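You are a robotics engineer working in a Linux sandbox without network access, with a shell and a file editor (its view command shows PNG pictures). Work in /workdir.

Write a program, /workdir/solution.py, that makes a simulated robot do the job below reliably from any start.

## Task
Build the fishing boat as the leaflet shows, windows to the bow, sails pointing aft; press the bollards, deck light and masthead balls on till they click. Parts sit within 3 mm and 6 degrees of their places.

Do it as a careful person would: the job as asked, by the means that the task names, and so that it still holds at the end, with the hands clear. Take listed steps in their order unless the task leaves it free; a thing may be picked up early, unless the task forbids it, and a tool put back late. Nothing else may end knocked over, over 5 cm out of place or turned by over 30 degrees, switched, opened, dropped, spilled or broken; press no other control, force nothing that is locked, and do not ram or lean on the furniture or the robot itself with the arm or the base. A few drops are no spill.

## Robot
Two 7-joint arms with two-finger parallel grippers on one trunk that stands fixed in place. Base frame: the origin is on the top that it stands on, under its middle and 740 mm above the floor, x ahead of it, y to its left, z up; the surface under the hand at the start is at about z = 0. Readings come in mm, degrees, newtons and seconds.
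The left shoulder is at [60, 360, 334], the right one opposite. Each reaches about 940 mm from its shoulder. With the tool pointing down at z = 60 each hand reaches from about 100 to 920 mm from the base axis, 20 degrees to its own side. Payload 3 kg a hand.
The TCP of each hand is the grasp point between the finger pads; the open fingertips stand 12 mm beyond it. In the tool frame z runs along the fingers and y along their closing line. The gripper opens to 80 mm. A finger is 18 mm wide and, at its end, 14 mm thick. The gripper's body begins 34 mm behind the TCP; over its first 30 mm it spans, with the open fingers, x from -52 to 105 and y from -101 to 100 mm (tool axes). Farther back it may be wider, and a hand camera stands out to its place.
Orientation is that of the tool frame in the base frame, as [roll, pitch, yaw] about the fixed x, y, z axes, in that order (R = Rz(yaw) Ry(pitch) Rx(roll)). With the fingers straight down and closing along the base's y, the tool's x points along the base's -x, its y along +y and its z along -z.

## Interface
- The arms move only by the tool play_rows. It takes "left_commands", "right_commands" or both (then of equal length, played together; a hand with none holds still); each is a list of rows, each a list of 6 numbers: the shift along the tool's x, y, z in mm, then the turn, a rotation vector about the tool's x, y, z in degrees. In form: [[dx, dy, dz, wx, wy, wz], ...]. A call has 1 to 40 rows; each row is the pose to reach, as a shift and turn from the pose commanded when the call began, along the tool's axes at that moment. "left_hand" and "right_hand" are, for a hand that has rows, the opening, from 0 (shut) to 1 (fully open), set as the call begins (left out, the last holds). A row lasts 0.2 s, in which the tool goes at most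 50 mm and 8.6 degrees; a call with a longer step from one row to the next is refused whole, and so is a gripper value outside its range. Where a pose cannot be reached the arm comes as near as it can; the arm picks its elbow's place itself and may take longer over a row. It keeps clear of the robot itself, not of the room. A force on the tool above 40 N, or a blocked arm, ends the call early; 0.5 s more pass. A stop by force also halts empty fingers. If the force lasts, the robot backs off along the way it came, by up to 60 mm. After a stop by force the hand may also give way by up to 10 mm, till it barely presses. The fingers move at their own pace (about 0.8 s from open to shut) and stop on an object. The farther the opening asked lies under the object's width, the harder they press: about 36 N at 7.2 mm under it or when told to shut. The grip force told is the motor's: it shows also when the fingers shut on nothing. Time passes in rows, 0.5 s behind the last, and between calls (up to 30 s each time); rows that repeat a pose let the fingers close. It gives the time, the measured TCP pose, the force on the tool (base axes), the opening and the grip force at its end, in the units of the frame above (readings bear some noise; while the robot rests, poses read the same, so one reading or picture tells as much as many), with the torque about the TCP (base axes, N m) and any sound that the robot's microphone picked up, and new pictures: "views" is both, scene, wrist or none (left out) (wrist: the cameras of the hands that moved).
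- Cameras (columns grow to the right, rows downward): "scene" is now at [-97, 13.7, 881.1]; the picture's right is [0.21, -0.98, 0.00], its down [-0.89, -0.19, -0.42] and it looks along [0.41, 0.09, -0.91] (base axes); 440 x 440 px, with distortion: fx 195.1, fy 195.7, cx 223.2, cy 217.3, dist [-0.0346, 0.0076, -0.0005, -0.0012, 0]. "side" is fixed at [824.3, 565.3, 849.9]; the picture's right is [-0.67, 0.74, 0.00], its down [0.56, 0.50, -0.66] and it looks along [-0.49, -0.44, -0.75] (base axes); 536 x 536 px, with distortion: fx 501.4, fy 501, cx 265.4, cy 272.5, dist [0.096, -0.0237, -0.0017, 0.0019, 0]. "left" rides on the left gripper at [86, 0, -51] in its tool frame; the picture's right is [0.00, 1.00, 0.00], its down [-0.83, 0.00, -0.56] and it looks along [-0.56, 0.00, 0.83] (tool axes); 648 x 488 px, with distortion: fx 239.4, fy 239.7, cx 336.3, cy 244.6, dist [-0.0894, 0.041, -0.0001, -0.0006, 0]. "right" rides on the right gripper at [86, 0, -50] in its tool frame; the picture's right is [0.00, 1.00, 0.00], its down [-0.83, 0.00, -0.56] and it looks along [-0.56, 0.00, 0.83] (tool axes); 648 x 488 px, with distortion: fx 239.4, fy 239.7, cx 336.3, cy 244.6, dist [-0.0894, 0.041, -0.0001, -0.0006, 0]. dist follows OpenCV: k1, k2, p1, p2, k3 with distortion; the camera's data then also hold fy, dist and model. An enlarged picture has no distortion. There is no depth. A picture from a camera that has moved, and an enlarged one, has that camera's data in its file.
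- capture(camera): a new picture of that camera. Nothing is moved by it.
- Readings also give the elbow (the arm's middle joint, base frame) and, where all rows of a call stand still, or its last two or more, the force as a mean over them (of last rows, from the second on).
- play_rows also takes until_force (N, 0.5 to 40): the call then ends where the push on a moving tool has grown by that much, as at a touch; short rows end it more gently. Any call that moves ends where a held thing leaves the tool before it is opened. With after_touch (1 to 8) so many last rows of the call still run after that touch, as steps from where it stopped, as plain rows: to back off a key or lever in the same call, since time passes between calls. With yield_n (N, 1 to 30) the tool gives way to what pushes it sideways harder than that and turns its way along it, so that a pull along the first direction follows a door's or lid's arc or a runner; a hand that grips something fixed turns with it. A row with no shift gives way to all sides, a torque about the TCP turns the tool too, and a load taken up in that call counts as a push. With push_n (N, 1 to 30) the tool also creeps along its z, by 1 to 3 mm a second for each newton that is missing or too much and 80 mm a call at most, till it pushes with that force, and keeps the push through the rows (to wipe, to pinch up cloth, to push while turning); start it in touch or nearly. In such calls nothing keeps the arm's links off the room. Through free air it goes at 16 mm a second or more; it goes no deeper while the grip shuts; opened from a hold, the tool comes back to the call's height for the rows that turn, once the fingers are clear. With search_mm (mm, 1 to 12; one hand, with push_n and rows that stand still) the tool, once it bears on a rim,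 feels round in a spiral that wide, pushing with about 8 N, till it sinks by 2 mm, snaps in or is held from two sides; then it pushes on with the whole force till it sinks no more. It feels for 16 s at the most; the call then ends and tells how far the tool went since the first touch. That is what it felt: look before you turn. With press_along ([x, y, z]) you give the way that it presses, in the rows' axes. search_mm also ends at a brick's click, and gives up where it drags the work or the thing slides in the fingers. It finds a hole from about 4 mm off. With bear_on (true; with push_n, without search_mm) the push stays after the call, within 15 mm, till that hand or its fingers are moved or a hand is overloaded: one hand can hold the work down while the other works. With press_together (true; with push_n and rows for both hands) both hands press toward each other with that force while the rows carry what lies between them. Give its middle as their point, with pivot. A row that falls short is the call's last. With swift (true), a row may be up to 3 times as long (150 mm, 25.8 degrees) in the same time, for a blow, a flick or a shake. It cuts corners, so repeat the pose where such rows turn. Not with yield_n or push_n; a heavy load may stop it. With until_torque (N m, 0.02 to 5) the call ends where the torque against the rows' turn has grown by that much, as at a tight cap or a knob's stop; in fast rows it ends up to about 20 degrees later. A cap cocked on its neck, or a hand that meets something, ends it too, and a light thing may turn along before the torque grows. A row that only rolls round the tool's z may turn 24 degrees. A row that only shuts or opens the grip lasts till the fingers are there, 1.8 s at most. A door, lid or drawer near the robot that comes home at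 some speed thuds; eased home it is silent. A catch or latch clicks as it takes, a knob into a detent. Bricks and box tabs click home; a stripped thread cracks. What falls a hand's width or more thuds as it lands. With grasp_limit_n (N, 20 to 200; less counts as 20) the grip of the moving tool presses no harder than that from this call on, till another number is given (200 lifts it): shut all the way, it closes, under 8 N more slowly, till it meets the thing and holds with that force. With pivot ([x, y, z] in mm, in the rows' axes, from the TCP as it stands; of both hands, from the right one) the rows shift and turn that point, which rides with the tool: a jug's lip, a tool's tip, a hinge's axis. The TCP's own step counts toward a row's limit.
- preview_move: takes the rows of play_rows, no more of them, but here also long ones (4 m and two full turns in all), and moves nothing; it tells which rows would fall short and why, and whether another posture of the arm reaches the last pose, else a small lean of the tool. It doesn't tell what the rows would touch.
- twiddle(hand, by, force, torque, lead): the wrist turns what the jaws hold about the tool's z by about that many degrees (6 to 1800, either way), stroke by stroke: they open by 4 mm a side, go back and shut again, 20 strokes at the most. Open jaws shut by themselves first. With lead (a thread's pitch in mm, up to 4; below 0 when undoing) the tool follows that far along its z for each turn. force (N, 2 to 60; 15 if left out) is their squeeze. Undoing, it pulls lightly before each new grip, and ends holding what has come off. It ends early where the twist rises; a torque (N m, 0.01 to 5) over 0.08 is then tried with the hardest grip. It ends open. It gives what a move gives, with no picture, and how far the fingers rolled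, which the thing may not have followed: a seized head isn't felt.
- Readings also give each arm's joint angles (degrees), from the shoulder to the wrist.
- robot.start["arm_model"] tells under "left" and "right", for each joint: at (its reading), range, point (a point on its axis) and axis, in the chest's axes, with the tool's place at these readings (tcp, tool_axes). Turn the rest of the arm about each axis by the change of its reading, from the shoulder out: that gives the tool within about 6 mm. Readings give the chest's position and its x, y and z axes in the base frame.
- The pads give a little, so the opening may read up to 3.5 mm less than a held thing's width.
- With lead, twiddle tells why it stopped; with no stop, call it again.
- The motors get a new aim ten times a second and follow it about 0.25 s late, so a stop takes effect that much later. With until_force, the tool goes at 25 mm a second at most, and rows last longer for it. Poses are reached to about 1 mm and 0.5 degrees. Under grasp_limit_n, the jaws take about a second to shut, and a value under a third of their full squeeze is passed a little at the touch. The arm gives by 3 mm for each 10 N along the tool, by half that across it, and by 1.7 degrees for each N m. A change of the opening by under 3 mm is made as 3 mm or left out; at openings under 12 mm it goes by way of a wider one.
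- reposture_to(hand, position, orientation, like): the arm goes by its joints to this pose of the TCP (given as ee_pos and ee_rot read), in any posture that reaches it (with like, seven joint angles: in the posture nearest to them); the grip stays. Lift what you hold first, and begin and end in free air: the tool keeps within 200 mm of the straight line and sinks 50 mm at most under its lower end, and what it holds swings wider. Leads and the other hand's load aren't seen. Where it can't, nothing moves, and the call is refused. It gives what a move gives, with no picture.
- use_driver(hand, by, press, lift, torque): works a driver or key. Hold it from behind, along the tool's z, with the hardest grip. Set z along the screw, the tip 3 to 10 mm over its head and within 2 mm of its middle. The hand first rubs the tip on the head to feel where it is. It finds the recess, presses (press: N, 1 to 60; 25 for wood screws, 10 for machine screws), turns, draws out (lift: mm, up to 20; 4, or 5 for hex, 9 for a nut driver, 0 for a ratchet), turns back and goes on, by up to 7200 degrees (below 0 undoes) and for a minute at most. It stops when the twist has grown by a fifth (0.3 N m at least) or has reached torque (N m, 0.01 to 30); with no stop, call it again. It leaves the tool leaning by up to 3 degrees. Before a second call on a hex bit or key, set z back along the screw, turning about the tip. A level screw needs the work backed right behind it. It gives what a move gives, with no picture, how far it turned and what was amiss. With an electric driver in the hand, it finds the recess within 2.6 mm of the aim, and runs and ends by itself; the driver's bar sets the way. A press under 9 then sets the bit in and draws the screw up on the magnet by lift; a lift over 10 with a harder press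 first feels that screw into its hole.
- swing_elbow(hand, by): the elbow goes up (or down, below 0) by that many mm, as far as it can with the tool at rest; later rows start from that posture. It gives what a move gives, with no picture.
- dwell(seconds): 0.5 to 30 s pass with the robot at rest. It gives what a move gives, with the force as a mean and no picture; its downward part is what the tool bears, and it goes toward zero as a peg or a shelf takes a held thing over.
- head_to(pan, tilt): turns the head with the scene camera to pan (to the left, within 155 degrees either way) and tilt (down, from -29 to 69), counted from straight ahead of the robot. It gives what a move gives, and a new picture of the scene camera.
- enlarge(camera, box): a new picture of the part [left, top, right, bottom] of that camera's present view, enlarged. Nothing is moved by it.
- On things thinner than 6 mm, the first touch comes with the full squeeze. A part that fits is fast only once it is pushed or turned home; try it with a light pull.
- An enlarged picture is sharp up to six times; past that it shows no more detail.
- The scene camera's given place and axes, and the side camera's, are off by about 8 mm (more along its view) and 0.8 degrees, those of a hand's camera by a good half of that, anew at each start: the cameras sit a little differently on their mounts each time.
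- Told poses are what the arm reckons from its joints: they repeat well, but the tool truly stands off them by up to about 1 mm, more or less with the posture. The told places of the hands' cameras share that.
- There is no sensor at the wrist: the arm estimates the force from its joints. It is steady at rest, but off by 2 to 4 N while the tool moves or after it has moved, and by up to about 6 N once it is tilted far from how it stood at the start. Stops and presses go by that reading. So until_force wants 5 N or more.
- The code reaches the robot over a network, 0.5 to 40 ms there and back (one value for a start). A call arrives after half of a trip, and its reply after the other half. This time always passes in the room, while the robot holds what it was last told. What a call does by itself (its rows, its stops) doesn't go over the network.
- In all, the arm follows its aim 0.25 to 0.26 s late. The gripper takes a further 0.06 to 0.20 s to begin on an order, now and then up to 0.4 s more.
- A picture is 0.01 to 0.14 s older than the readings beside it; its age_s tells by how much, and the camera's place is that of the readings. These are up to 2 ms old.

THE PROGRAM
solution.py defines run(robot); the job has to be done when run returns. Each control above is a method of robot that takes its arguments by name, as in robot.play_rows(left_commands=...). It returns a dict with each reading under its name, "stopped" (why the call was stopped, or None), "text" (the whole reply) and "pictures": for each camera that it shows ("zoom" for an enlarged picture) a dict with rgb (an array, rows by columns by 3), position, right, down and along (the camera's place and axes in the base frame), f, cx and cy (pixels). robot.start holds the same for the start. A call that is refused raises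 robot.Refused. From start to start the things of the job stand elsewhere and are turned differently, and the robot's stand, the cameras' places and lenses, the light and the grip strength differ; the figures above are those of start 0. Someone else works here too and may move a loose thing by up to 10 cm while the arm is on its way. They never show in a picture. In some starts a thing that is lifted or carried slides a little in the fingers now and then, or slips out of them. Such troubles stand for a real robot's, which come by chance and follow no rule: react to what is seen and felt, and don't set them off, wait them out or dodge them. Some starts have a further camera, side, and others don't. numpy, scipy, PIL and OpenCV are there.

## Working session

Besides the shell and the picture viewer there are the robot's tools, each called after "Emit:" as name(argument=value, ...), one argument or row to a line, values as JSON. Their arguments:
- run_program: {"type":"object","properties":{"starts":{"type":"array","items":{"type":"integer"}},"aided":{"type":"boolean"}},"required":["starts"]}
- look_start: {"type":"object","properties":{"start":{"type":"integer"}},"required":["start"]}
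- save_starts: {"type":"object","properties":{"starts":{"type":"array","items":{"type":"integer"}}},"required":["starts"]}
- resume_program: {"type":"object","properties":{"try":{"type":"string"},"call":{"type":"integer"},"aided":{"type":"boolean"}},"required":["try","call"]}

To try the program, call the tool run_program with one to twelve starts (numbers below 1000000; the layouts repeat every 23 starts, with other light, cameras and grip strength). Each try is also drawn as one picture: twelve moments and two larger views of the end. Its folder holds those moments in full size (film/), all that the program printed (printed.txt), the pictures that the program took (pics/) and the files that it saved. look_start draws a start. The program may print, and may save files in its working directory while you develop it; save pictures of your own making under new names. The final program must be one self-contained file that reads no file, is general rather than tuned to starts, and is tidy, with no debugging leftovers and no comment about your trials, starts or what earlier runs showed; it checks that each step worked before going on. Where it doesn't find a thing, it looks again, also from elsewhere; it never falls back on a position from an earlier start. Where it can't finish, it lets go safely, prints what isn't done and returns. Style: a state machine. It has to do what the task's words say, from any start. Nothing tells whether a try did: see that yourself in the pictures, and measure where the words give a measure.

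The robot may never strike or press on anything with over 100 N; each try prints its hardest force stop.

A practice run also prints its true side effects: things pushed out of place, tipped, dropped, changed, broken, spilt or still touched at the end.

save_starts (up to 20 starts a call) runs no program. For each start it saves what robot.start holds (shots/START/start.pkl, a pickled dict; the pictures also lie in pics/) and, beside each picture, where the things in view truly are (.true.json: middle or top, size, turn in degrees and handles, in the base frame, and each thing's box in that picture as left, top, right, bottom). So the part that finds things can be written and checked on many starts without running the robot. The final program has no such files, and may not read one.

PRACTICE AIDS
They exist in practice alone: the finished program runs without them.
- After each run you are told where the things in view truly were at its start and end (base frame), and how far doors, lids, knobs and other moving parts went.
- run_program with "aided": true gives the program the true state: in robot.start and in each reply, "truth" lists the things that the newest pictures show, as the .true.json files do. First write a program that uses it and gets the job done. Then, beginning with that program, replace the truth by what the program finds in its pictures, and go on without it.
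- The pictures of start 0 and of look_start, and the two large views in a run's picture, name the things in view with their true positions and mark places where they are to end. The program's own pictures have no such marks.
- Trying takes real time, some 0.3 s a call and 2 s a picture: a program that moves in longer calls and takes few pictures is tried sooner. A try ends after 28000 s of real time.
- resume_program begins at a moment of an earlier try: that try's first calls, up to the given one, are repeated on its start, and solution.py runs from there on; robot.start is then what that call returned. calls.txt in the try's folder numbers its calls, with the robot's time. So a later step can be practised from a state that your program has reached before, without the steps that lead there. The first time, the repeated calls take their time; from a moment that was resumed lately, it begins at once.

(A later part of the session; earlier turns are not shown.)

View /workdir/v/a.png

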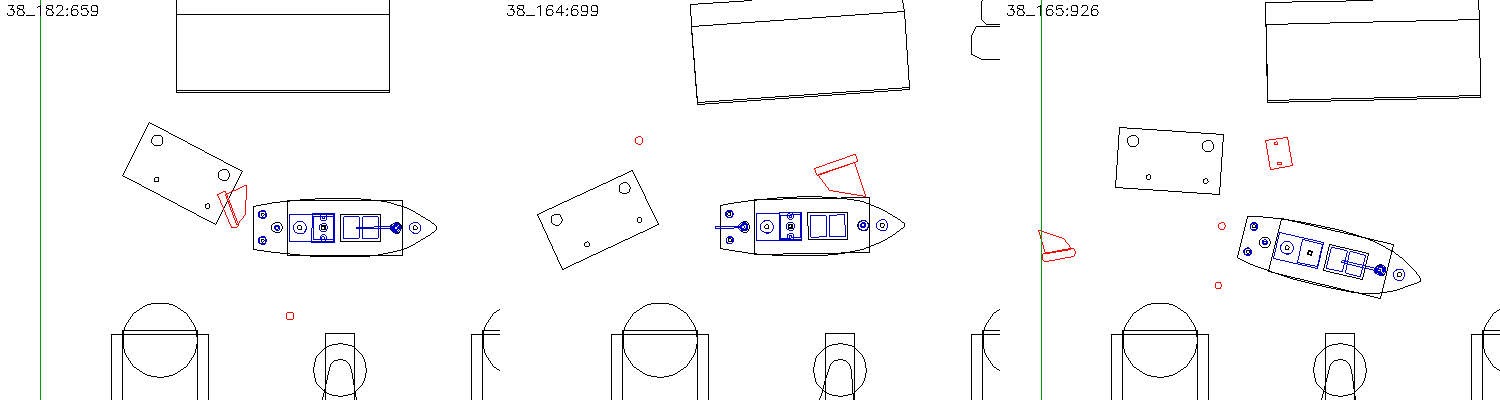

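```bash
cd /workdir && cat src/a_geometry.py | sed -n 1,99p | grep -E "^def |^[A-Z]" ; cat > dev/mkopt.py <<'E'
# mkopt.py RUN_START call [extra lines]: writes dev/opt.py for a resume at that snapshot
import sys,json,glob
n,c=sys.argv[1],int(sys.argv[2]); d=glob.glob(f'/workdir/runs/{int(n.split("_")[0]):03d}_start{n.split("_")[1]}')[0]
s=[x for x in map(json.loads,open(d+'/snaps.jsonl')) if x['call']==c][0]
open('/workdir/dev/opt.py','w').write(f"OPT['resume']={s!r}\n"+'\n'.join(sys.argv[3:])+'\n')
E
python3 dev/mkopt.py 38_164 699 && cat >> dev/opt.py <<'E'
def drag_test(b):
    W=b.world; s=next(s for s in STEPS if s.name=='orange sail'); part=W.parts[s]
    def tru(h):
        h.look(); return [(t['name'],t.get('middle'),t.get('turn')) if 0 else t for t in REC.truth if 'orange sail' in str(t)]
    for force,shift in ((5,(25,-30,0)),(9,(0,-50,0)),(7,(-10,-60,0))):
        top=carry(part.pose,[-26,0,35])+4*UP
        def reach(arm,idle):
            options=grid([0.0,15,-15,30],np.arange(0.0,360,15))
            poses=np.array([tool_pose(top,yaw,tilt)@frame([0,0,-FINGERTIP]) for tilt,yaw in options])
            costs=np.abs(options[:,0])/8+b.planner.hand_costs(poses,APPROACH,0,[part])+b.planner.hand_costs(np.array([shifted(p,shift) for p in poses]),APPROACH,0,[part])
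            return b.planner.reach(arm,poses,costs,APPROACH,[part],idle)
        h=b.go_best(reach)
        if not h: _print('no reach'); break
        h.release(0); _print('before',tru(h)); b.scout.find_again(h,part); h.dive()
        top=carry(part.pose,[-26,0,35])+1.5*UP
        h.grope(shifted(h.pose,top+4*UP-carry(h.pose,FINGERTIP*UP)),5,8); h.tare()
        for _ in range(9):
            if (h.force-h.idle_force)[2]>force: break
            h.jog([0,0,-1.0])
        _print('pressed',h.force-h.idle_force,h.pose[:3,3],'slant',slant(h.pose))
        r=h.glide(shifted(h.pose,shift),4,until_force=20); _print('dragged',shift,r,h.force-h.idle_force,h.pose[:3,3])
        h.withdraw(); _print('after',tru(h)); part.put(shifted(part.pose,shift)); b.scout.tumbled.add(part.kind)
        if not b.scout.find_again(h,part): break
        _print(pp(part.pose))
    return State.DONE
Builder.survey=drag_test
E
python3 build.py dev/tail.py dev/opt.py
```

```text
UP = np.array([0.0, 0.0, 1.0])
def frame(xyz=(0, 0, 0), yaw=0.0, rotation=None):
def spin(degrees):
def spin_of(rotation):
def nudge(six):
def nudges(sixes):
def six_of(pose):
def shifted(pose, by):
def raised(poses, heights, lean=0.0):
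def inverse(pose):
def carry(pose, points):
def unit(vectors):
def wrap(degrees, period=360.0):
def yaw_of(pose):
def lean_of(pose):
def gap(a, b):
def angle(a, b):
def grid(*axes):
def span(reach, step):
```

Emit:
resume_program(
  try="038_start164",
  call=699,
  aided=true,
)

```text
start 164: the program crashed; ended at 1117 s after 0 calls; force stops 0; side effects: none; picture: runs/040_start164/film.png
truly, at the start (base frame, mm): boat hull middle [288.0, 55.0, 68.0], turned -90.0 degrees; deckhouse middle [217.0, -316.0, 13.0], turned 109.0 degrees; wheelhouse middle [456.0, -49.0, 16.0], turned 26.0 degrees; cabin roof middle [95.0, -175.0, 8.0], turned -119.0 degrees; red side lamp middle [429.0, 352.0, 9.0], turned 17.0 degrees; green side lamp middle [176.0, 403.0, 9.0], turned -78.0 degrees; smokestack middle [451.0, -247.0, 23.0], turned 58.0 degrees; teal fish load middle [429.0, -143.0, 12.0], turned -3.0 degrees; orange fish load middle [408.0, 70.0, 12.0], turned 96.0 degrees; winch drum middle [278.0, -207.0, 11.0], turned -127.0 degrees; mast middle [363.0, 430.0, 82.0], turned -66.0 degrees; orange sail middle [284.0, 434.0, 54.0], turned -66.0 degrees; mast middle [301.0, 567.0, 82.0], turned -66.0 degrees; white sail middle [242.0, 529.0, 48.0], turned -66.0 degrees; mast collar middle [491.0, 255.0, 8.0], turned -74.0 degrees; deck light middle [81.0, 43.0, 8.0], turned -80.0 degrees
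truly, at the end (base frame, mm): boat hull middle [288.0, 55.0, 68.0], turned -89.0 degrees; deckhouse middle [287.0, 123.0, 75.0], turned 91.0 degrees; wheelhouse middle [287.0, 99.0, 104.0], turned -89.0 degrees; cabin roof middle [287.0, 99.0, 128.0], turned 91.0 degrees; red side lamp middle [308.0, 99.0, 137.0], turned -73.0 degrees; green side lamp middle [267.0, 99.0, 137.0], turned -21.0 degrees; smokestack middle [287.0, 146.0, 111.0], turned 134.0 degrees; teal fish load middle [288.0, 44.0, 74.0], turned 90.0 degrees; orange fish load middle [288.0, 5.0, 74.0], turned 91.0 degrees; winch drum middle [289.0, -84.0, 73.0], turned 159.0 degrees; mast middle [289.0, -46.0, 132.0], turned -106.0 degrees; orange sail middle [377.0, -5.0, 5.0], turned 20.0 degrees; mast middle [286.0, 193.0, 132.0], turned -150.0 degrees; white sail middle [286.0, 217.0, 134.0], turned -89.0 degrees; mast collar middle [289.0, -47.0, 94.0], turned -90.0 degrees; deck light middle [287.0, 99.0, 139.0], turned 167.0 degrees
Traceback (most recent call last):
  File "solution.py", line 3195, in run
    b=G['B']=Builder(REC)
             ~~~~~~~^^^^^
  File "solution.py", line 2504, in __init__
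    self.world = World(robot.start)
                 ~~~~~^^^^^^^^^^^^^
  File "solution.py", line 972, in __init__
    head = np.asarray(start["pictures"]["scene"]["position"], float)
                      ~~~~~~~~~~~~~~~~~^^^^^^^^^
KeyError: 'scene'
```

```bash
cd /workdir && python3 - <<'E'
s=open('dev/tail.py').read()
s=s.replace("    b=G['B']=Builder(REC)\n","""    if OPT.get('resume'):
        REC.start=dict(robot.start); REC.start.update({k:v for k,v in robot.dwell(seconds=0.5).items() if k!='pictures'})
        REC.start['pictures']={c:robot.capture(camera=c)['pictures'][c] for c in('scene','left','right')}; REC._dump('start',{},REC.start)
    b=G['B']=Builder(REC)
""")
open('dev/tail.py','w').write(s)
E
python3 build.py dev/tail.py dev/opt.py; cat dev/replay.py | cut -c1-220 | head -40
```

```text
import sys,pickle,glob
sys.path.insert(0,'/workdir')
import build, cv2
from mont import mont
exec(compile(build.text(['/workdir/dev/tail.py']),'/workdir/dev/_all.py','exec')); open('/workdir/dev/_all.py','w').write(build.text(['/workdir/dev/tail.py']))
exec('def draw'+open('/workdir/dev/lib.py').read().split('def draw')[1])
def rundir(n):
    a,b=(str(n).split('_')+['*'])[:2]
    return glob.glob(f'/workdir/runs/{int(a):03d}_start{b}')[0]
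@functools.cache
def picmap(n):
    files=sorted((f for f in glob.glob(rundir(n)+'/pics/*.png')),key=lambda f:int(f.split('/')[-1].split('_')[0]))
    first=[f for f in files if f.split('/')[-1].startswith('000_')]; files=[f for f in files if f not in first]
    ks=[c[0] for c in calls_of(n)[1:] if isinstance(c[3],dict) and c[3]['pictures']]
    return dict(zip(ks[::-1],files[::-1])) if len(files)>=len(ks) else dict(zip(ks,files))
def calls_of(n):
    f=open(rundir(n)+'/calls.pkl','rb'); out=[]
    while True:
        try: out.append(pickle.load(f))
        except EOFError: return out
def first_pic(n,c):
    import os
    f=f'{rundir(n)}/pics/000_{c}.png'
    return f if os.path.exists(f) else f'/workdir/shots/{int(rundir(n).split("start")[-1])%23}/pics/000_{c if c!="side" else "scene"}.png'
def with_pics(n,k,r):
    r=dict(r); r['pictures']={c:dict(p,rgb=cv2.imread(picmap(n)[k] if k else first_pic(n,c))[:,:,::-1].copy()) for c,p in r['pictures'].items()}; return r
class End(BaseException): pass
class Fake:
    offline=1
    class Refused(Exception): pass
    def __init__(s,n,upto=10**9):
        s.run=n; s.c=calls_of(n); s.i=0; s.start=with_pics(n,0,s.c[0][3]); s.upto=upto
    def __getattr__(s,name):
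        def call(**k):
            s.i+=1
            if s.i>=len(s.c) or s.c[s.i][0]>s.upto: raise End('end of record')
            n,nm,kk,r=s.c[s.i]
            if nm!=name: raise End(f'diverged at {n}: {name} instead of {nm}')
            if isinstance(r,str): raise s.Refused(r)
            return with_pics(s.run,n,r)
```

Emit:
resume_program(
  try="038_start164",
  call=699,
  aided=true,
)

```text
start 164: the program ran to its end; ended at 1168 s after 42 calls; force stops 0; side effects: none; picture: runs/041_start164/film.png
truly, at the start (base frame, mm): boat hull middle [288.0, 55.0, 68.0], turned -90.0 degrees; deckhouse middle [217.0, -316.0, 13.0], turned 109.0 degrees; wheelhouse middle [456.0, -49.0, 16.0], turned 26.0 degrees; cabin roof middle [95.0, -175.0, 8.0], turned -119.0 degrees; red side lamp middle [429.0, 352.0, 9.0], turned 17.0 degrees; green side lamp middle [176.0, 403.0, 9.0], turned -78.0 degrees; smokestack middle [451.0, -247.0, 23.0], turned 58.0 degrees; teal fish load middle [429.0, -143.0, 12.0], turned -3.0 degrees; orange fish load middle [408.0, 70.0, 12.0], turned 96.0 degrees; winch drum middle [278.0, -207.0, 11.0], turned -127.0 degrees; mast middle [363.0, 430.0, 82.0], turned -66.0 degrees; orange sail middle [284.0, 434.0, 54.0], turned -66.0 degrees; mast middle [301.0, 567.0, 82.0], turned -66.0 degrees; white sail middle [242.0, 529.0, 48.0], turned -66.0 degrees; mast collar middle [491.0, 255.0, 8.0], turned -74.0 degrees; deck light middle [81.0, 43.0, 8.0], turned -80.0 degrees
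truly, at the end (base frame, mm): boat hull middle [288.0, 55.0, 68.0], turned -89.0 degrees; deckhouse middle [287.0, 123.0, 75.0], turned 91.0 degrees; wheelhouse middle [287.0, 99.0, 104.0], turned -89.0 degrees; cabin roof middle [287.0, 99.0, 128.0], turned 91.0 degrees; red side lamp middle [308.0, 99.0, 137.0], turned -73.0 degrees; green side lamp middle [267.0, 99.0, 137.0], turned -21.0 degrees; smokestack middle [287.0, 146.0, 111.0], turned 134.0 degrees; teal fish load middle [288.0, 44.0, 74.0], turned 90.0 degrees; orange fish load middle [288.0, 5.0, 74.0], turned 91.0 degrees; winch drum middle [289.0, -84.0, 73.0], turned 159.0 degrees; mast middle [289.0, -46.0, 132.0], turned -106.0 degrees; orange sail middle [394.0, -99.0, 5.0], turned 16.0 degrees; mast middle [286.0, 193.0, 132.0], turned -150.0 degrees; white sail middle [286.0, 217.0, 134.0], turned -89.0 degrees; mast collar middle [289.0, -47.0, 94.0], turned -90.0 degrees; deck light middle [287.0, 99.0, 139.0], turned 167.0 degrees
before [{'name': 'orange sail', 'centre': [377.0, -5.0, 5.0], 'size': [86.0, 16.0, 85.0], 'yaw': 20.0, 'tilt': 90, 'foot_top_z': [-6.0, 17.0]}]
pressed [-2.2 -0.9  6.7] [391.6  -8.   22. ] slant 14.800000000000031
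dragged (25, -30, 0) True [-4.6  2.8  5.1] [416.7 -36.7  22.3]
after [{'name': 'orange sail', 'centre': [399.0, -28.0, 5.0], 'size': [86.0, 16.0, 85.0], 'yaw': 18.0, 'tilt': 90, 'foot_top_z': [-6.0, 17.0]}]
(446.20 -57.98 7.98 | yaw 18.1 lean 90.0)
before [{'name': 'orange sail', 'centre': [399.0, -28.0, 5.0], 'size': [86.0, 16.0, 85.0], 'yaw': 18.0, 'tilt': 90, 'foot_top_z': [-6.0, 17.0]}]
pressed [-2.3 -2.6  9.1] [414.6 -32.2  22.1] slant 15.200000000000008
dragged (0, -50, 0) True [-1.1  3.1  7.3] [414.9 -80.3  21.2]
after [{'name': 'orange sail', 'centre': [401.0, -46.0, 5.0], 'size': [86.0, 16.0, 85.0], 'yaw': 18.0, 'tilt': 90, 'foot_top_z': [-6.0, 17.0]}]
(390.36 -11.24 12.10 | yaw 77.6 lean 84.5)
before [{'name': 'orange sail', 'centre': [401.0, -46.0, 5.0], 'size': [86.0, 16.0, 85.0], 'yaw': 18.0, 'tilt': 90, 'foot_top_z': [-6.0, 17.0]}]
pressed [-2.5 -2.5  8. ] [414.6 -48.3  22. ] slant 15.099999999999996
dragged (-10, -60, 0) True [-0.4  3.3  3.4] [ 405.9 -106.4   21.8]
after [{'name': 'orange sail', 'centre': [394.0, -99.0, 5.0], 'size': [86.0, 16.0, 85.0], 'yaw': 16.0, 'tilt': 90, 'foot_top_z': [-6.0, 17.0]}]
(439.25 -129.42 7.98 | yaw 16.3 lean 90.0)
left 2 real 50 | 0
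```

```bash
cd /workdir && python3 dev/mkopt.py 38_164 699 && cat >> dev/opt.py <<'E'
def drag_test(b):
    W=b.world; s=next(s for s in STEPS if s.name=='orange sail'); part=W.parts[s]
    def tru(h):
        h.look(); t=[t for t in REC.truth if t['name']=='orange sail'][0]; return frame(t['centre'],t['yaw'])
    rel=None
    for force,shift,tilt,at,pace,op in ((4,(30,-80,0),15,-26,4,0),(4,(0,-100,0),15,-26,4,0),(4,(-30,-80,0),0,-30,4,0),(9,(-60,0,0),0,-30,4,0),(9,(0,-60,0),0,-30,4,0),(4,(0,60,0),0,-30,2,0),(9,(0,-60,0),30,-30,4,0),(4,(-40,40,0),30,-30,4,0),(6,(60,0,0),30,-30,4,0),(6,(-60,0,0),0,0,4,0),(6,(0,-60,0),0,0,4,0),(6,(60,0,0),0,0,4,0),(14,(0,60,0),0,-30,4,0)):
        top=carry(part.pose,[at,0,35])+(4+6.5*(at==0))*UP
        def reach(arm,idle):
            options=grid([float(tilt)],np.arange(0.0,360,15))
            poses=np.array([tool_pose(top,yaw,tilt)@frame([0,0,-FINGERTIP]) for tilt,yaw in options])
            costs=np.abs(options[:,0])/8+b.planner.hand_costs(poses,APPROACH,0,[part])+b.planner.hand_costs(np.array([shifted(p,shift) for p in poses]),APPROACH,0,[part])
            return b.planner.reach(arm,poses,costs,APPROACH,[part],idle)
        h=b.go_best(reach)
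        if not h: _print('no reach'); continue
        h.release(0); A=tru(h); h.dive()
        if rel is None: rel=inverse(A)@part.pose
        h.grope(shifted(h.pose,top+2*UP-carry(h.pose,FINGERTIP*UP)),5,8); h.tare()
        for _ in range(14):
            if (h.force-h.idle_force)[2]>force: break
            h.jog([0,0,-1.0])
        f0,z0=h.force-h.idle_force,h.pose[2,3]
        r=h.glide(shifted(h.pose,shift),pace,until_force=20); f1=h.force-h.idle_force; ty=h.pose[:2,1]
        h.withdraw(); Z=tru(h); part.put(Z@rel)
        _print(force,shift,tilt,at,pace,'| y',ty,'z %.1f'%z0,f0,f1,'moved',(Z-A)[:2,3],'turn %.0f'%wrap(yaw_of(Z)-yaw_of(A)))
    return State.DONE
Builder.survey=drag_test
E
python3 build.py dev/tail.py dev/opt.py
```

```text
(no output)
```

Emit:
resume_program(
  try="038_start164",
  call=699,
  aided=true,
)

```text
start 164: the program ran to its end; ended at 1227 s after 91 calls; force stops 1, the hardest at 40 N; side effects: none; picture: runs/042_start164/film.png
truly, at the start (base frame, mm): boat hull middle [288.0, 55.0, 68.0], turned -90.0 degrees; deckhouse middle [217.0, -316.0, 13.0], turned 109.0 degrees; wheelhouse middle [456.0, -49.0, 16.0], turned 26.0 degrees; cabin roof middle [95.0, -175.0, 8.0], turned -119.0 degrees; red side lamp middle [429.0, 352.0, 9.0], turned 17.0 degrees; green side lamp middle [176.0, 403.0, 9.0], turned -78.0 degrees; smokestack middle [451.0, -247.0, 23.0], turned 58.0 degrees; teal fish load middle [429.0, -143.0, 12.0], turned -3.0 degrees; orange fish load middle [408.0, 70.0, 12.0], turned 96.0 degrees; winch drum middle [278.0, -207.0, 11.0], turned -127.0 degrees; mast middle [363.0, 430.0, 82.0], turned -66.0 degrees; orange sail middle [284.0, 434.0, 54.0], turned -66.0 degrees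; mast middle [301.0, 567.0, 82.0], turned -66.0 degrees; white sail middle [242.0, 529.0, 48.0], turned -66.0 degrees; mast collar middle [491.0, 255.0, 8.0], turned -74.0 degrees; deck light middle [81.0, 43.0, 8.0], turned -80.0 degrees
truly, at the end (base frame, mm): boat hull middle [288.0, 55.0, 68.0], turned -90.0 degrees; deckhouse middle [287.0, 123.0, 75.0], turned 91.0 degrees; wheelhouse middle [288.0, 99.0, 104.0], turned -89.0 degrees; cabin roof middle [288.0, 99.0, 128.0], turned 91.0 degrees; red side lamp middle [308.0, 99.0, 137.0], turned -73.0 degrees; green side lamp middle [267.0, 99.0, 137.0], turned -21.0 degrees; smokestack middle [287.0, 146.0, 111.0], turned 134.0 degrees; teal fish load middle [288.0, 44.0, 74.0], turned 90.0 degrees; orange fish load middle [288.0, 5.0, 74.0], turned 91.0 degrees; winch drum middle [289.0, -84.0, 73.0], turned 159.0 degrees; mast middle [289.0, -46.0, 132.0], turned -104.0 degrees; orange sail middle [407.0, -73.0, 5.0], turned 6.0 degrees; mast middle [287.0, 193.0, 132.0], turned -150.0 degrees; white sail middle [287.0, 217.0, 134.0], turned -90.0 degrees; mast collar middle [288.0, -47.0, 94.0], turned -90.0 degrees; deck light middle [287.0, 99.0, 139.0], turned 167.0 degrees
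no reach
no reach
no reach
no reach
no reach
no reach
9 (0, -60, 0) 30 -30 4 | y [-0.3  1. ] z 22.5 [-4.  -3.4 11.4] [-2.9  4.8  5.4] moved [  1. -23.] turn -1
no reach
6 (60, 0, 0) 30 -30 4 | y [-0.3  1. ] z 22.6 [-2.5 -2.4  9.2] [-6.8  0.6 11.3] moved [49.  1.] turn -1
6 (-60, 0, 0) 0 0 4 | y [-0.7  0.7] z 28.0 [-1.5 -1.3  6.3] [3.6 0.3 3.9] moved [-32.   2.] turn 0
6 (0, -60, 0) 0 0 4 | y [ 0.5 -0.9] z 28.2 [-1.1  2.8  8.1] [-0.8  3.4  6.5] moved [  2. -55.] turn -1
6 (60, 0, 0) 0 0 4 | y [-0.3 -1. ] z 28.2 [-0.9  0.   6.3] [-1.5  2.4  4.8] moved [10.  5.] turn -11
14 (0, 60, 0) 0 -30 4 | y [ 0.3 -1. ] z 19.7 [-4.6 -2.9 14.6] [ 0.3 -0.8 -0.7] moved [0. 2.] turn 0
left 2 real 100 | 0
```

```bash
cd /workdir && grep -n -i -B3 -A2 "stop" runs/042_start164/log.txt | cut -c1-260 | head -30; tail -9 runs/042_start164/log.txt | cut -c1-200
```

```text
66-   [781] r rows1 [ 0. -0.  1.  0.  0.  0.]  -> [413.6, -80.8, 20.0] F [-4.4, -3.0, 12.1] w 0.0 23.1 
67-   [782] r rows1 [ 0. -0.  1.  0.  0.  0.]  -> [413.6, -80.8, 19.9] F [-5.1, -3.4, 15.0] w 0.0 23.3 
68-   [783] r rows1 [ 0. -0.  1.  0.  0.  0.]  -> [413.4, -80.9, 19.7] F [-6.0, -3.8, 17.5] w 0.0 22.8 
69:   [784] r rows16 [ 15.4 -58.   -0.1   0.    0.    0. ] until_force=20 -> [413.2, -80.3, 20.2] F [-1.1, -1.7, 2.2] w 0.0 0.2 stopped in row 2 (right hand): the force on the tool passed its limit at 40 N (the readings are from after the stop); the commanded 
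70-   [785] r rows7 [  0.1   0.4 -76.3   0.    0.    0. ]  -> [413.4, -80.7, 96.0] F [-2.2, -0.9, -0.8] w 0.0 0.1 
71-[786] END sim 1227 real 100 cpu 4
   [778] r rows1 [ 0. -0.  1.  0.  0.  0.]  -> [413.6, -80.8, 20.1] F [-1.9, -1.0, 4.9] w 0.0 22.7 
   [779] r rows1 [ 0. -0.  1.  0.  0.  0.]  -> [413.6, -80.8, 20.1] F [-2.4, -1.4, 6.4] w 0.0 23.0 
   [780] r rows1 [ 0. -0.  1.  0.  0.  0.]  -> [413.6, -80.8, 20.0] F [-3.2, -1.9, 9.2] w 0.0 22.9 
   [781] r rows1 [ 0. -0.  1.  0.  0.  0.]  -> [413.6, -80.8, 20.0] F [-4.4, -3.0, 12.1] w 0.0 23.1 
   [782] r rows1 [ 0. -0.  1.  0.  0.  0.]  -> [413.6, -80.8, 19.9] F [-5.1, -3.4, 15.0] w 0.0 23.3 
   [783] r rows1 [ 0. -0.  1.  0.  0.  0.]  -> [413.4, -80.9, 19.7] F [-6.0, -3.8, 17.5] w 0.0 22.8 
   [784] r rows16 [ 15.4 -58.   -0.1   0.    0.    0. ] until_force=20 -> [413.2, -80.3, 20.2] F [-1.1, -1.7, 2.2] w 0.0 0.2 stopped in row 2 (right hand): the force on the tool passed its limit at 40
   [785] r rows7 [  0.1   0.4 -76.3   0.    0.    0. ]  -> [413.4, -80.7, 96.0] F [-2.2, -0.9, -0.8] w 0.0 0.1 
[786] END sim 1227 real 100 cpu 4
```

```bash
cd /workdir && sed -n '/^def shifted/,/^def inverse/p' src/a_geometry.py; sed -n '/^def grid/,$p' src/a_geometry.py; sed -n '/^def circle/,/^def rectangle/p' src/b_shapes.py; sed -n '/^class Shape/,$p' src/b_shapes.py; sed -n '/^def tool_pose/,/^class/p' src/e_arm.py; sed -n '/def follow/,$p' src/e_arm.py; cat dev/ed.py
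```

```text
def shifted(pose, by):
    """The pose moved along the base axes."""
    return frame(by) @ pose


def raised(poses, heights, lean=0.0):
    """The poses moved up; with a lean, they also draw back against the way that their z points."""
    out = poses.copy()
    way = UP - np.asarray(lean)[..., None] * poses[..., :3, 2] * [1, 1, 0]
    out[..., :3, 3] += np.asarray(heights)[..., None] * way
    return out


def inverse(pose):
def grid(*axes):
    return np.stack(np.meshgrid(*axes, indexing="ij"), -1).reshape(-1, len(axes))


def span(reach, step):
    """Values from -reach to reach that include zero."""
    count = int(math.ceil(reach / step - 1e-9))
    return np.arange(-count, count + 1) * float(step)
def circle(radius, z, x=0.0, y=0.0, count=32):
    around = np.arange(count) * 2 * math.pi / count
    return np.c_[x + radius * np.cos(around), y + radius * np.sin(around), np.full(count, float(z))]


def rectangle(length, width, z, x=0.0, y=0.0):
class Shape:
    """Convex solids, each a stack of rings, and closed lines (marks) drawn on them.

    Cameras look for the edges of the solids and for the marks; `plain` solids only hide things and take up room.
    """

    def __init__(self, solids=(), marks=(), plain=(), step=1.0, grain=2.5):
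        self.makeup, self.solids = (solids, marks, plain), [*solids, *plain]
        self.grain = grain
        self.corners = np.concatenate([rings.reshape(-1, 3) for rings in self.solids])
        self.low, self.high = self.corners.min(0), self.corners.max(0)
        self.middle, self.radius = (self.low + self.high) / 2, np.linalg.norm(self.high - self.low) / 2
        self.planes = []
        edges = [self._add_solid(rings) for rings in self.solids][:len(solids)]
        edges += [(line, np.roll(line, -1, 0), 0 * line, 0 * line) for line in marks]
        if edges:
            start, end, face_a, face_b = (np.concatenate(column) for column in zip(*edges))
            count = np.maximum(1, np.round(np.linalg.norm(end - start, axis=1) / step)).astype(int)
            edge = np.repeat(np.arange(len(start)), count)
            along = np.concatenate([(np.arange(n) + 0.5) / n for n in count])
            self.points = start[edge] + along[:, None] * (end - start)[edge]
            self.tangents = unit(end - start)[edge]
            self.face_a, self.face_b = face_a[edge], face_b[edge]
            self.crease = np.sum(self.face_a * self.face_b, 1) < math.cos(math.radians(40))

    def _add_solid(self, rings):
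        """Notes the solid's bounding planes; returns its edges, with the normals of the two faces at each."""
        ahead = np.roll(rings, -1, 1)
        middle = rings.mean((0, 1))
        sides = unit(np.cross(ahead[1:] - rings[:-1], rings[1:] - ahead[:-1]))
        sides *= np.sign(np.sum(sides * (rings[1:] - middle), -1, keepdims=True))
        cap = unit(np.cross(rings[0] - rings[0].mean(0), ahead[0] - rings[0].mean(0)).sum(0))
        cap = np.tile(cap * np.sign(cap @ (rings[-1, 0] - rings[0, 0])), (1, rings.shape[1], 1))
        normals = np.concatenate([sides.reshape(-1, 3), -cap[0, :1], cap[0, :1]])
        corners = rings.reshape(-1, 3)
        radius = np.linalg.norm(corners - middle, axis=1).max()
        self.planes.append((normals, (corners @ normals.T).max(0), middle, radius))
        faces = np.concatenate([-cap, sides, cap])
        pairs = ((rings, rings[:-1]), (ahead, rings[1:]), (faces[:-1], np.roll(sides, 1, 1)), (faces[1:], sides))
        return [np.concatenate([a.reshape(-1, 3), b.reshape(-1, 3)]) for a, b in pairs]

    def outline(self, eye):
        """Indices of the edge points that are a rim or a crease from this eye (in the shape's axes)."""
        rays = eye - self.points
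        a, b = np.sum(rays * self.face_a, 1), np.sum(rays * self.face_b, 1)
        return np.flatnonzero((a * b < 0) | (self.crease & (a >= 0) & (b >= 0)))

    def hides(self, eye, points, margin=-0.15):
        """Which points lie behind or inside the shape, grown by the margin."""
        hidden = np.zeros(len(points), bool)
        rays = eye - points
        directions = unit(rays)
        for normals, offsets, middle, radius in self.planes:
            along = directions @ (eye - middle)
            near = np.flatnonzero((np.sum((eye - middle) ** 2) - along ** 2 < (radius + abs(margin)) ** 2) & ~hidden)
            if len(near):
                rate = rays[near] @ normals.T
                rate[np.abs(rate) < 1e-9] = 1e-9
                reach = (offsets + margin - points[near] @ normals.T) / rate
                enters = np.where(rate < 0, reach, 0).max(1).clip(0)
                hidden[near] = enters < np.where(rate > 0, reach, 1).min(1)
        return hidden

    def surface(self, spacing):
        """Points about that far apart on all faces."""
        found = []
        for rings in self.solids:
            ends = [np.tile(ring.mean(0), (1, len(ring), 1)) for ring in rings[[0, -1]]]
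            stack = np.concatenate([ends[0], rings, ends[1]])
            for a, b in itertools.pairwise(stack):
                strips = np.linspace(a, b, 2 + int(np.linalg.norm(a - b, axis=1).max() / spacing))
                ahead = np.roll(strips, -1, 1)
                found.append(np.linspace(strips, ahead, 2 + int(np.abs(strips - ahead).max() / spacing)).reshape(-1, 3))
        found = np.concatenate(found)
        return found[np.unique(np.round(found / (0.7 * spacing)), axis=0, return_index=True)[1]]

    def _field(self):
        """The distance to the surface, in cells, on a grid round the shape."""
        points = (self.surface(0.8 * self.grain) - self.low + FIELD_MARGIN) / self.grain
        owner = np.full(np.ceil((self.high - self.low + 2 * FIELD_MARGIN) / self.grain).astype(int) + 1, -1, np.int32)
        owner[tuple(points.round().astype(int).T)] = np.arange(len(points))
        owner = owner[tuple(ndimage.distance_transform_edt(owner < 0, return_distances=False, return_indices=True))]
        nodes = np.indices(owner.shape, sparse=True)
        return np.sqrt(sum((nodes[k] - points[owner, k]) ** 2 for k in range(3))).astype(np.float32)

    def distance(self, points):
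        """From each point to the surface; beyond the grid, somewhat less."""
        inside = np.clip(points, self.low - FIELD_MARGIN, self.high + FIELD_MARGIN)
        cells = (inside - self.low + FIELD_MARGIN) / self.grain
        within = self.grain * ndimage.map_coordinates(self._field, cells.T, order=1, mode="nearest")
        beyond = np.abs(points - inside)
        return np.sqrt(within ** 2 + np.sum(beyond * (beyond + 2 * FIELD_MARGIN), 1))


@dataclass
class Beads:
    """Spheres that stand in for an arm where it hides things."""

    centres: np.ndarray
    radii: np.ndarray

    def hides(self, eye, points, margin=0.0):
        to, radii = self.centres - eye, self.radii + 2 + margin
        outside = np.linalg.norm(to, axis=1) > radii
        to, radii = to[outside], radii[outside]
        along = np.clip(unit(points - eye) @ to.T, 0, np.linalg.norm(points - eye, axis=1)[:, None])
        return np.any(np.sum(to ** 2, 1) - along ** 2 < radii ** 2, 1)


def screened(eye, points, screens, margin=0.0):
    """Which points the screens, given as (shape, pose), hide from the eye."""
    hidden = np.zeros(len(points), bool)
    for shape, pose in screens:
        into = inverse(pose)
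        hidden[~hidden] = shape.hides(carry(into, eye), carry(into, points[~hidden]), margin)
    return hidden
def tool_pose(xyz, yaw, tilt=0.0):
    """The tool with its fingers down, turned about the vertical; a positive tilt lifts its camera."""
    return frame(xyz, yaw) @ frame(rotation=FINGERS_DOWN @ spin([0, tilt, 0]))


class Arm:
    def follow(self, q, poses):
        """The postures that the least joint motion leads to, from q to nearby poses; NaN where there is none."""
        q = np.array(q, float, ndmin=2)
        for _ in range(5):
            axes, origins = self.links(q)
            tool = origins[:, 6]
            spins = np.stack([axes[:, k, :, 1] if k % 2 else self.side * axes[:, k, :, 2] for k in range(7)], 1)
            jacobian = np.concatenate([np.cross(spins, tool[:, None] - origins), 200 * spins], 2).transpose(0, 2, 1)
            miss = np.c_[poses[..., :3, 3] - tool,
                         100 * np.cross(axes[:, 6], poses[..., :3, :3], axisa=-2, axisb=-2).sum(1)]
            damped = jacobian @ jacobian.transpose(0, 2, 1) + 25 * np.eye(6)
            q = q + np.degrees(np.einsum("nij,ni->nj", jacobian, np.linalg.solve(damped, miss[..., None])[..., 0]))
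        q[~(np.linalg.norm(miss, axis=1) < 1.0)] = np.nan
        return q

import os
def _p(f): return f if os.path.exists(f) else '/workdir/src/'+f
def sub(f,old,new):
    path=_p(f); s=open(path).read(); assert s.count(old)==1,(path,old[:60],s.count(old)); open(path,'w').write(s.replace(old,new))
def between(f,a,b,new):
    path=_p(f); s=open(path).read(); assert s.count(a)==1,(path,a,s.count(a)); i=s.index(a); j=len(s) if b is None else s.index(b,i); open(path,'w').write(s[:i]+new+s[j:])
```

```bash
cd /workdir && python3 - <<'E'
import sys; sys.path.insert(0,'dev'); from ed import *
between('g_plan.py','    def reach(self, arm, poses','        usable = np.flatnonzero','''    def reach(self, arm, poses, costs, heights, skip=(), idle=None, near=None, limit=np.inf, lean=0.0, strokes=0.0):
        """The cheapest of the tool poses that the arm gets to straight down from those heights, then by the strokes."""
        heights, lean = (np.broadcast_to(value, len(poses)) for value in (heights, lean))
        way = [shifted(poses, -share * np.multiply(strokes, [1, 1, 0])) for share in shares(np.abs(strokes), 25)]
        way += [raised(way[-1], share * heights, lean) for share in shares(heights, 30)[1:]]
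''')
sub('g_plan.py','''            for share in np.linspace(0, 1, 1 + math.ceil(heights.max() / 30))[1:]:
''','''            for stops in way[1:]:
''')
sub('g_plan.py','''arm.follow(at, raised(poses, share * heights, lean)[index[some]])''','''arm.follow(at, stops[index[some]])''')
sub('g_plan.py','''for share in np.linspace(0, 1, 1 + math.ceil(heights.max(initial=0) / 13)) ** 1.4:''','''for share in shares(heights, 13) ** 1.4:''')
sub('a_geometry.py','''def shifted(pose, by):
    """The pose moved along the base axes."""
    return frame(by) @ pose
''','''def shifted(poses, by):
    """The poses moved along the base axes."""
    out = np.array(poses, float)
    out[..., :3, 3] += by
    return out
''')
sub('a_geometry.py','''    out = poses.copy()
    way = UP - np.asarray(lean)[..., None] * poses[..., :3, 2] * [1, 1, 0]
    out[..., :3, 3] += np.asarray(heights)[..., None] * way
    return out
''','''    way = UP - np.asarray(lean)[..., None] * poses[..., :3, 2] * [1, 1, 0]
    return shifted(poses, np.asarray(heights)[..., None] * way)
''')
open('src/a_geometry.py','a').write('''

def shares(lengths, step):
    """Values from 0 to 1 that cut the greatest of the lengths into steps."""
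    return np.linspace(0, 1, 1 + math.ceil(np.max(lengths, initial=0) / step))
''')
between('g_plan.py','    def free_spots(self, part, bare):','        rests = part.kind.rests if','''    def roominess(self, part, points):
        """For points of the table: the room that is left round a part there, and how easy it is to get at."""
        world = self.world
        low = world.clearance(points + 10 * UP, part.shape.radius + 50, [part]) - part.shape.radius
        high = np.minimum(world.clearance(points + 100 * UP, 150, [part]), (world.table[1] - points[:, :2]).min(1))
        stretch = sum(np.maximum(np.abs(np.linalg.norm((points - arm.shoulder)[:, :2], axis=1) - 500) - 200, 0)
                      for arm in world.arms)
        return low, low + high / 2 - stretch / 8

    def free_spots(self, part, bare):
        """The targets on the table, out of the bare points, that leave the most room to take the part again."""
        bare = bare[self.world.on_table(bare, 90) & (bare[:, 0] > 120)]
        away = np.linalg.norm(bare[:, :2] - part.pose[:2, 3], axis=1)
        low, worth = self.roominess(part, bare)
        worth = np.where((low < 12) | (away < 30), -np.inf, worth - away / 30)
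''')
sub('g_plan.py','''    def cost_aside(self, part, bare):''','''    def ways_out(self, part):
        """The directions in which a part can slide to a roomier place: (direction, length, cost)."""
        world, lengths, found = self.world, np.arange(0.0, 211, 10), []
        skin = carry(part.pose, part.shape.surface(6))
        skin = skin[skin[:, 2] > skin[:, 2].min() + 4]
        for way in circle(1, 0, count=16):
            shifts = np.outer(lengths, way)
            points = carry(part.pose, part.shape.middle) * [1, 1, 0] + shifts
            gaps = world.clearance((skin + shifts[:, None]).reshape(-1, 3), 5, [part]).reshape(len(shifts), -1).min(1)
            inset = np.minimum(points[:, :2] - world.table[0], world.table[1] - points[:, :2]).min(1)
            free = (gaps > np.minimum(gaps[0] + lengths / 10 - 3, 3)) & (inset >= min(inset[0], 80))
            worth = self.roominess(part, points)[1] - lengths / 10
            gains = np.where(np.logical_and.accumulate(free) & (lengths > 30), worth - worth[0], 0)
            found += [(way, min(lengths[gains.argmax()], SHOVE), 200 / gains.max())] if gains.max() > 8 else []
        return found

    def shoves(self, part):
        """The pushes with the shut fingertips that start a part on those ways: (last tool poses, strokes, costs)."""
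        skin = carry(part.pose, part.shape.surface(4))
        floor, top, tips, strokes, costs = skin[:, 2].min(), skin[:, 2].max(), [], [], []
        for (way, length, cost), height in itertools.product(self.ways_out(part), (floor + 3, top - 5.5)):
            line = [*skin.mean(0)[:2], height] + np.outer(span(part.shape.radius, 1), way)
            touches = line[part.shape.distance(carry(inverse(part.pose), line + 3 * UP)) < 1.5]
            for touch, run_up in itertools.product(touches[:1], (16, 22, 30)):
                tips.append(touch + (length - 12) * way)
                strokes.append((run_up + length - 12) * way)
                costs.append(cost + (height - floor) / 10)
        turns = grid([0.0, 15, -15, 30, -30, 45], np.arange(0.0, 360, 20))
        tools = [tool_pose((0, 0, 0), yaw, tilt) @ frame(-FINGERTIP * UP) for tilt, yaw in turns]
        poses = np.reshape([shifted(tools, tip) for tip in tips], (-1, 4, 4))
        strokes = np.repeat(np.reshape(strokes, (-1, 3)), len(turns), 0)
        costs = np.add.outer(costs, np.abs(turns[:, 0]) / 15).ravel()
        costs += self.hand_costs(shifted(poses, -strokes), APPROACH, 0)
        for share in np.linspace(0, 0.85, 7):
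            some = np.isfinite(costs)
            costs[some] += self.hand_costs(shifted(poses, -share * strokes)[some], APPROACH * (not share), 0, [part]) / 3
        return poses, strokes, costs

    def cost_aside(self, part, bare):''')
sub('g_plan.py','''RIM_OPENING = 68.0 ''','''SHOVE = 70.0            # a part that can't be gripped where it lies is pushed at most this far at a time
RIM_OPENING = 68.0 ''')
E
cat > dev/s1.py <<'E'
# s1.py RUN:call:part ... : shoves from a snapshot, till a transfer is found
exec(open('/workdir/dev/m2.py').read().split("if __name__")[0])
def best_shove(b,p):
    P=b.planner; poses,strokes,costs=P.shoves(p); opts=[]
    for arm in b.world.arms:
        for idle in P.idles(arm):
            r=P.reach(arm,poses,costs,APPROACH,[p],idle,strokes=strokes)
            if r: opts.append((r.cost+P.parking(arm,idle),r)); break
    if not opts: return None,f'(ways {len(P.ways_out(p))} hand {np.isfinite(costs).sum()}/{len(costs)})'
    r=min(opts,key=lambda o:o[0])[1]; s=strokes[r.index]
    return s*(1-8/np.linalg.norm(s)),f'shove {r.arm.name[0]} {s[:2].round()} c{r.cost:.0f} z{r.pose[2,3]:.0f}'
def solve(b,s,most=4):
    p=b.world.parts[s]; bare=b.scout.cells[b.scout.bare]; out=[]; t0=time.time(); ok=0; trail=[p.pose]
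    for _ in range(most):
        T=b.planner.fitting(s) or b.planner.staging(b.todo,s,bare)
        if T: out.append(('aside' if T.targets.aside else 'fit')+' %.0f'%T.cost); ok=1; break
        sh,m=best_shove(b,p); out.append(m)
        if sh is None: break
        p.put(shifted(p.pose,sh)); trail.append(p.pose)
    return ok,trail,' | '.join(out)+' %.0fs'%(time.time()-t0)
if __name__=='__main__':
    for a in A:
        n,c,name=a.split(':'); b=snap(n+':'+c); s=next(s for s in STEPS if s.name==name)
        _print(a,pp(b.world.parts[s].pose),solve(b,s)[2],flush=True)
E
timeout 550 python3 dev/s1.py "38_164:699:orange sail" "38_182:659:white sail" "38_165:926:white sail" "38_165:926:cabin roof"
```

```text
38_164:699:orange sail (423.70 -32.52 7.98 | yaw 19.1 lean 90.0) shove r [62. 62.] c8 z22 | shove r [ 17. -41.] c18 z15 | (ways 0 hand 0/0) 44s
38_182:659:white sail (353.05 236.76 24.02 | yaw 116.2 lean 100.4) (ways 1 hand 0/324) 9s
38_165:926:white sail (225.02 589.67 50.47 | yaw -162.3 lean 129.0) (ways 6 hand 0/972) 12s
38_165:926:cabin roof (433.69 121.01 14.76 | yaw -80.5 lean 161.5) (ways 0 hand 0/0) 22s
```

```bash
cd /workdir && cat > dev/s2.py <<'E'
# s2.py RUN:call:part [dx dy] : planner trace for staging
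exec(open('/workdir/dev/s1.py').read().split("if __name__")[0])
n,c,name=A[0].split(':'); b=snap(n+':'+c); s=next(s for s in STEPS if s.name==name); p=b.world.parts[s]
if len(A)>2: p.put(shifted(p.pose,[float(A[1]),float(A[2]),0]))
bare=b.scout.cells[b.scout.bare]
_print('sides',[(sd.width,round(y)) for _,sd,y in level_sides(p)],'square',sum(map(len,b.planner.square_picks(p))),'rough',sum(map(len,b.planner.rough_picks(p))))
T=b.planner.free_spots(p,bare); _print('spots',np.unique(np.array([carry(r,p.shape.middle)[:2] for r in T.rests]).round(),axis=0).tolist(),len(T.poses))
b.planner.staging(b.todo,s,bare)
for l in LOG.getvalue().split('\n')[:int(os.environ.get('N',14))]: _print(l[:200])
E
sed -i '2s/^/import os; /' dev/s2.py; timeout 250 python3 dev/s2.py "38_164:699:orange sail" 55 55; timeout 250 python3 dev/s2.py "38_165:926:cabin roof"
```

```text
Traceback (most recent call last):
  File "/workdir/dev/s2.py", line 2, in <module>
    import os; exec(open('/workdir/dev/s1.py').read().split("if __name__")[0])
               ~~~~^^^^^^^^^^^^^^^^^^^^^^^^^^^^^^^^^^^^^^^^^^^^^^^^^^^^^^^^^^^
  File "<string>", line 2
    exec(open('/workdir/dev/m2.py').read().split("
                                                 ^
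SyntaxError: unterminated string literal (detected at line 2)
Traceback (most recent call last):
  File "/workdir/dev/s2.py", line 2, in <module>
    import os; exec(open('/workdir/dev/s1.py').read().split("if __name__")[0])
               ~~~~^^^^^^^^^^^^^^^^^^^^^^^^^^^^^^^^^^^^^^^^^^^^^^^^^^^^^^^^^^^
  File "<string>", line 2
    exec(open('/workdir/dev/m2.py').read().split("
                                                 ^
SyntaxError: unterminated string literal (detected at line 2)
```

```bash
cd /workdir && sed -i '2s/split("if __name__")\[0\]/rsplit("\\nif __name__",1)[0]/' dev/s2.py && (timeout 250 python3 dev/s2.py "38_164:699:orange sail" 55 55 > /tmp/a.txt & timeout 250 python3 dev/s2.py "38_165:926:cabin roof" > /tmp/b.txt; wait; cat /tmp/a.txt /tmp/b.txt)
```

```text
sides [(51, 109), (51, 289)] square 0 rough 65
spots [[350.0, -380.0], [350.0, -270.0], [450.0, -330.0], [450.0, -220.0], [450.0, -110.0]] 120
[0]   transfer: NONE 0.8s

sides [(58, 99), (58, 279), (46, 9), (46, 189)] square 66 rough 720
spots [[330.0, -260.0], [400.0, -170.0], [410.0, -60.0], [420.0, 50.0], [610.0, 300.0]] 1500
[0]   transfer: NONE 5.5s
```

```bash
cd /workdir && cat >> dev/s2.py <<'E'
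P=b.planner
for arm in b.world.arms:
    for g in P.rough_picks(p)[:int(os.environ.get('G',8))]:
        idle=P.idles(arm)[0]
        r=P.reach(arm,g['tool'],g['cost'],P.lift(p),[p],idle,lean=g['lean'])
        if r:
            h=g[r.index]; q=P.placing(arm,p,h,T,idle,r.posture); poses=T.poses@h['grip']
            ok=(slant(poses)<=95)&(np.abs(poses[:,2,1])<=0.3); hc=P.hand_costs(poses[ok],75,h['width']+RELEASE_PLAY,[p])
            _print(arm.name,'pick %.1f slant %.0f roll %.0f'%(r.cost,slant(r.pose),np.degrees(r.pose[2,1])),'place',q and round(q.cost,1),ok.sum(),np.isfinite(hc).sum(),'room %.1f'%P.hand_room(poses[ok],0,h['width'],[p]).max(initial=-99))
        else: _print(arm.name,'no pick; slants',np.round(slant(g['tool'])[:30:4]),'xdirs',np.round([yaw_of(t) for t in g['tool'][:30:4]]))
E
(timeout 250 python3 dev/s2.py "38_164:699:orange sail" 55 55 > /tmp/a.txt & timeout 250 python3 dev/s2.py "38_165:926:cabin roof" > /tmp/b.txt; wait; cat /tmp/a.txt /tmp/b.txt)
```

```text
sides [(51, 109), (51, 289)] square 0 rough 65
spots [[350.0, -380.0], [350.0, -270.0], [450.0, -330.0], [450.0, -220.0], [450.0, -110.0]] 120
[0]   transfer: NONE 0.9s

right pick 7.9 slant 4 roll 0 place None 60 0 room -2.2
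right pick 9.8 slant 3 roll -0 place None 60 0 room -2.2
right pick 24.2 slant 6 roll 1 place None 60 0 room -1.6
left pick 8.1 slant 2 roll -0 place None 60 0 room -2.1
left pick 9.5 slant 3 roll -0 place None 60 0 room -2.2
left pick 24.2 slant 6 roll 1 place None 60 0 room -1.6
sides [(58, 99), (58, 279), (46, 9), (46, 189)] square 66 rough 720
spots [[330.0, -260.0], [400.0, -170.0], [410.0, -60.0], [420.0, 50.0], [610.0, 300.0]] 1500
[0]   transfer: NONE 6.4s

right pick 1.9 slant 1 roll 1 place None 180 0 room -64.0
right pick 3.1 slant 6 roll 4 place None 180 0 room -68.5
right pick 3.9 slant 6 roll 4 place None 180 0 room -57.8
right pick 4.7 slant 4 roll -4 place None 180 0 room -67.7
right pick 5.3 slant 6 roll 5 place None 180 0 room -48.4
right pick 6.1 slant 8 roll 7 place None 180 0 room -58.1
right pick 6.3 slant 14 roll 7 place None 180 0 room -37.7
right pick 7.1 slant 9 roll -5 place None 180 0 room -76.3
left pick 1.7 slant 1 roll -1 place None 180 0 room -12.3
left pick 2.8 slant 6 roll -4 place None 180 0 room -17.6
left pick 3.6 slant 4 roll 0 place None 180 0 room -16.8
left pick 4.5 slant 9 roll -6 place None 180 0 room -13.2
left pick 5.1 slant 6 roll -3 place None 180 0 room -23.0
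left pick 5.9 slant 15 roll 1 place None 240 0 room -35.3
left pick 6.1 slant 9 roll -5 place None 180 0 room -20.6
left pick 6.8 slant 14 roll -5 place None 120 0 room -11.4
```

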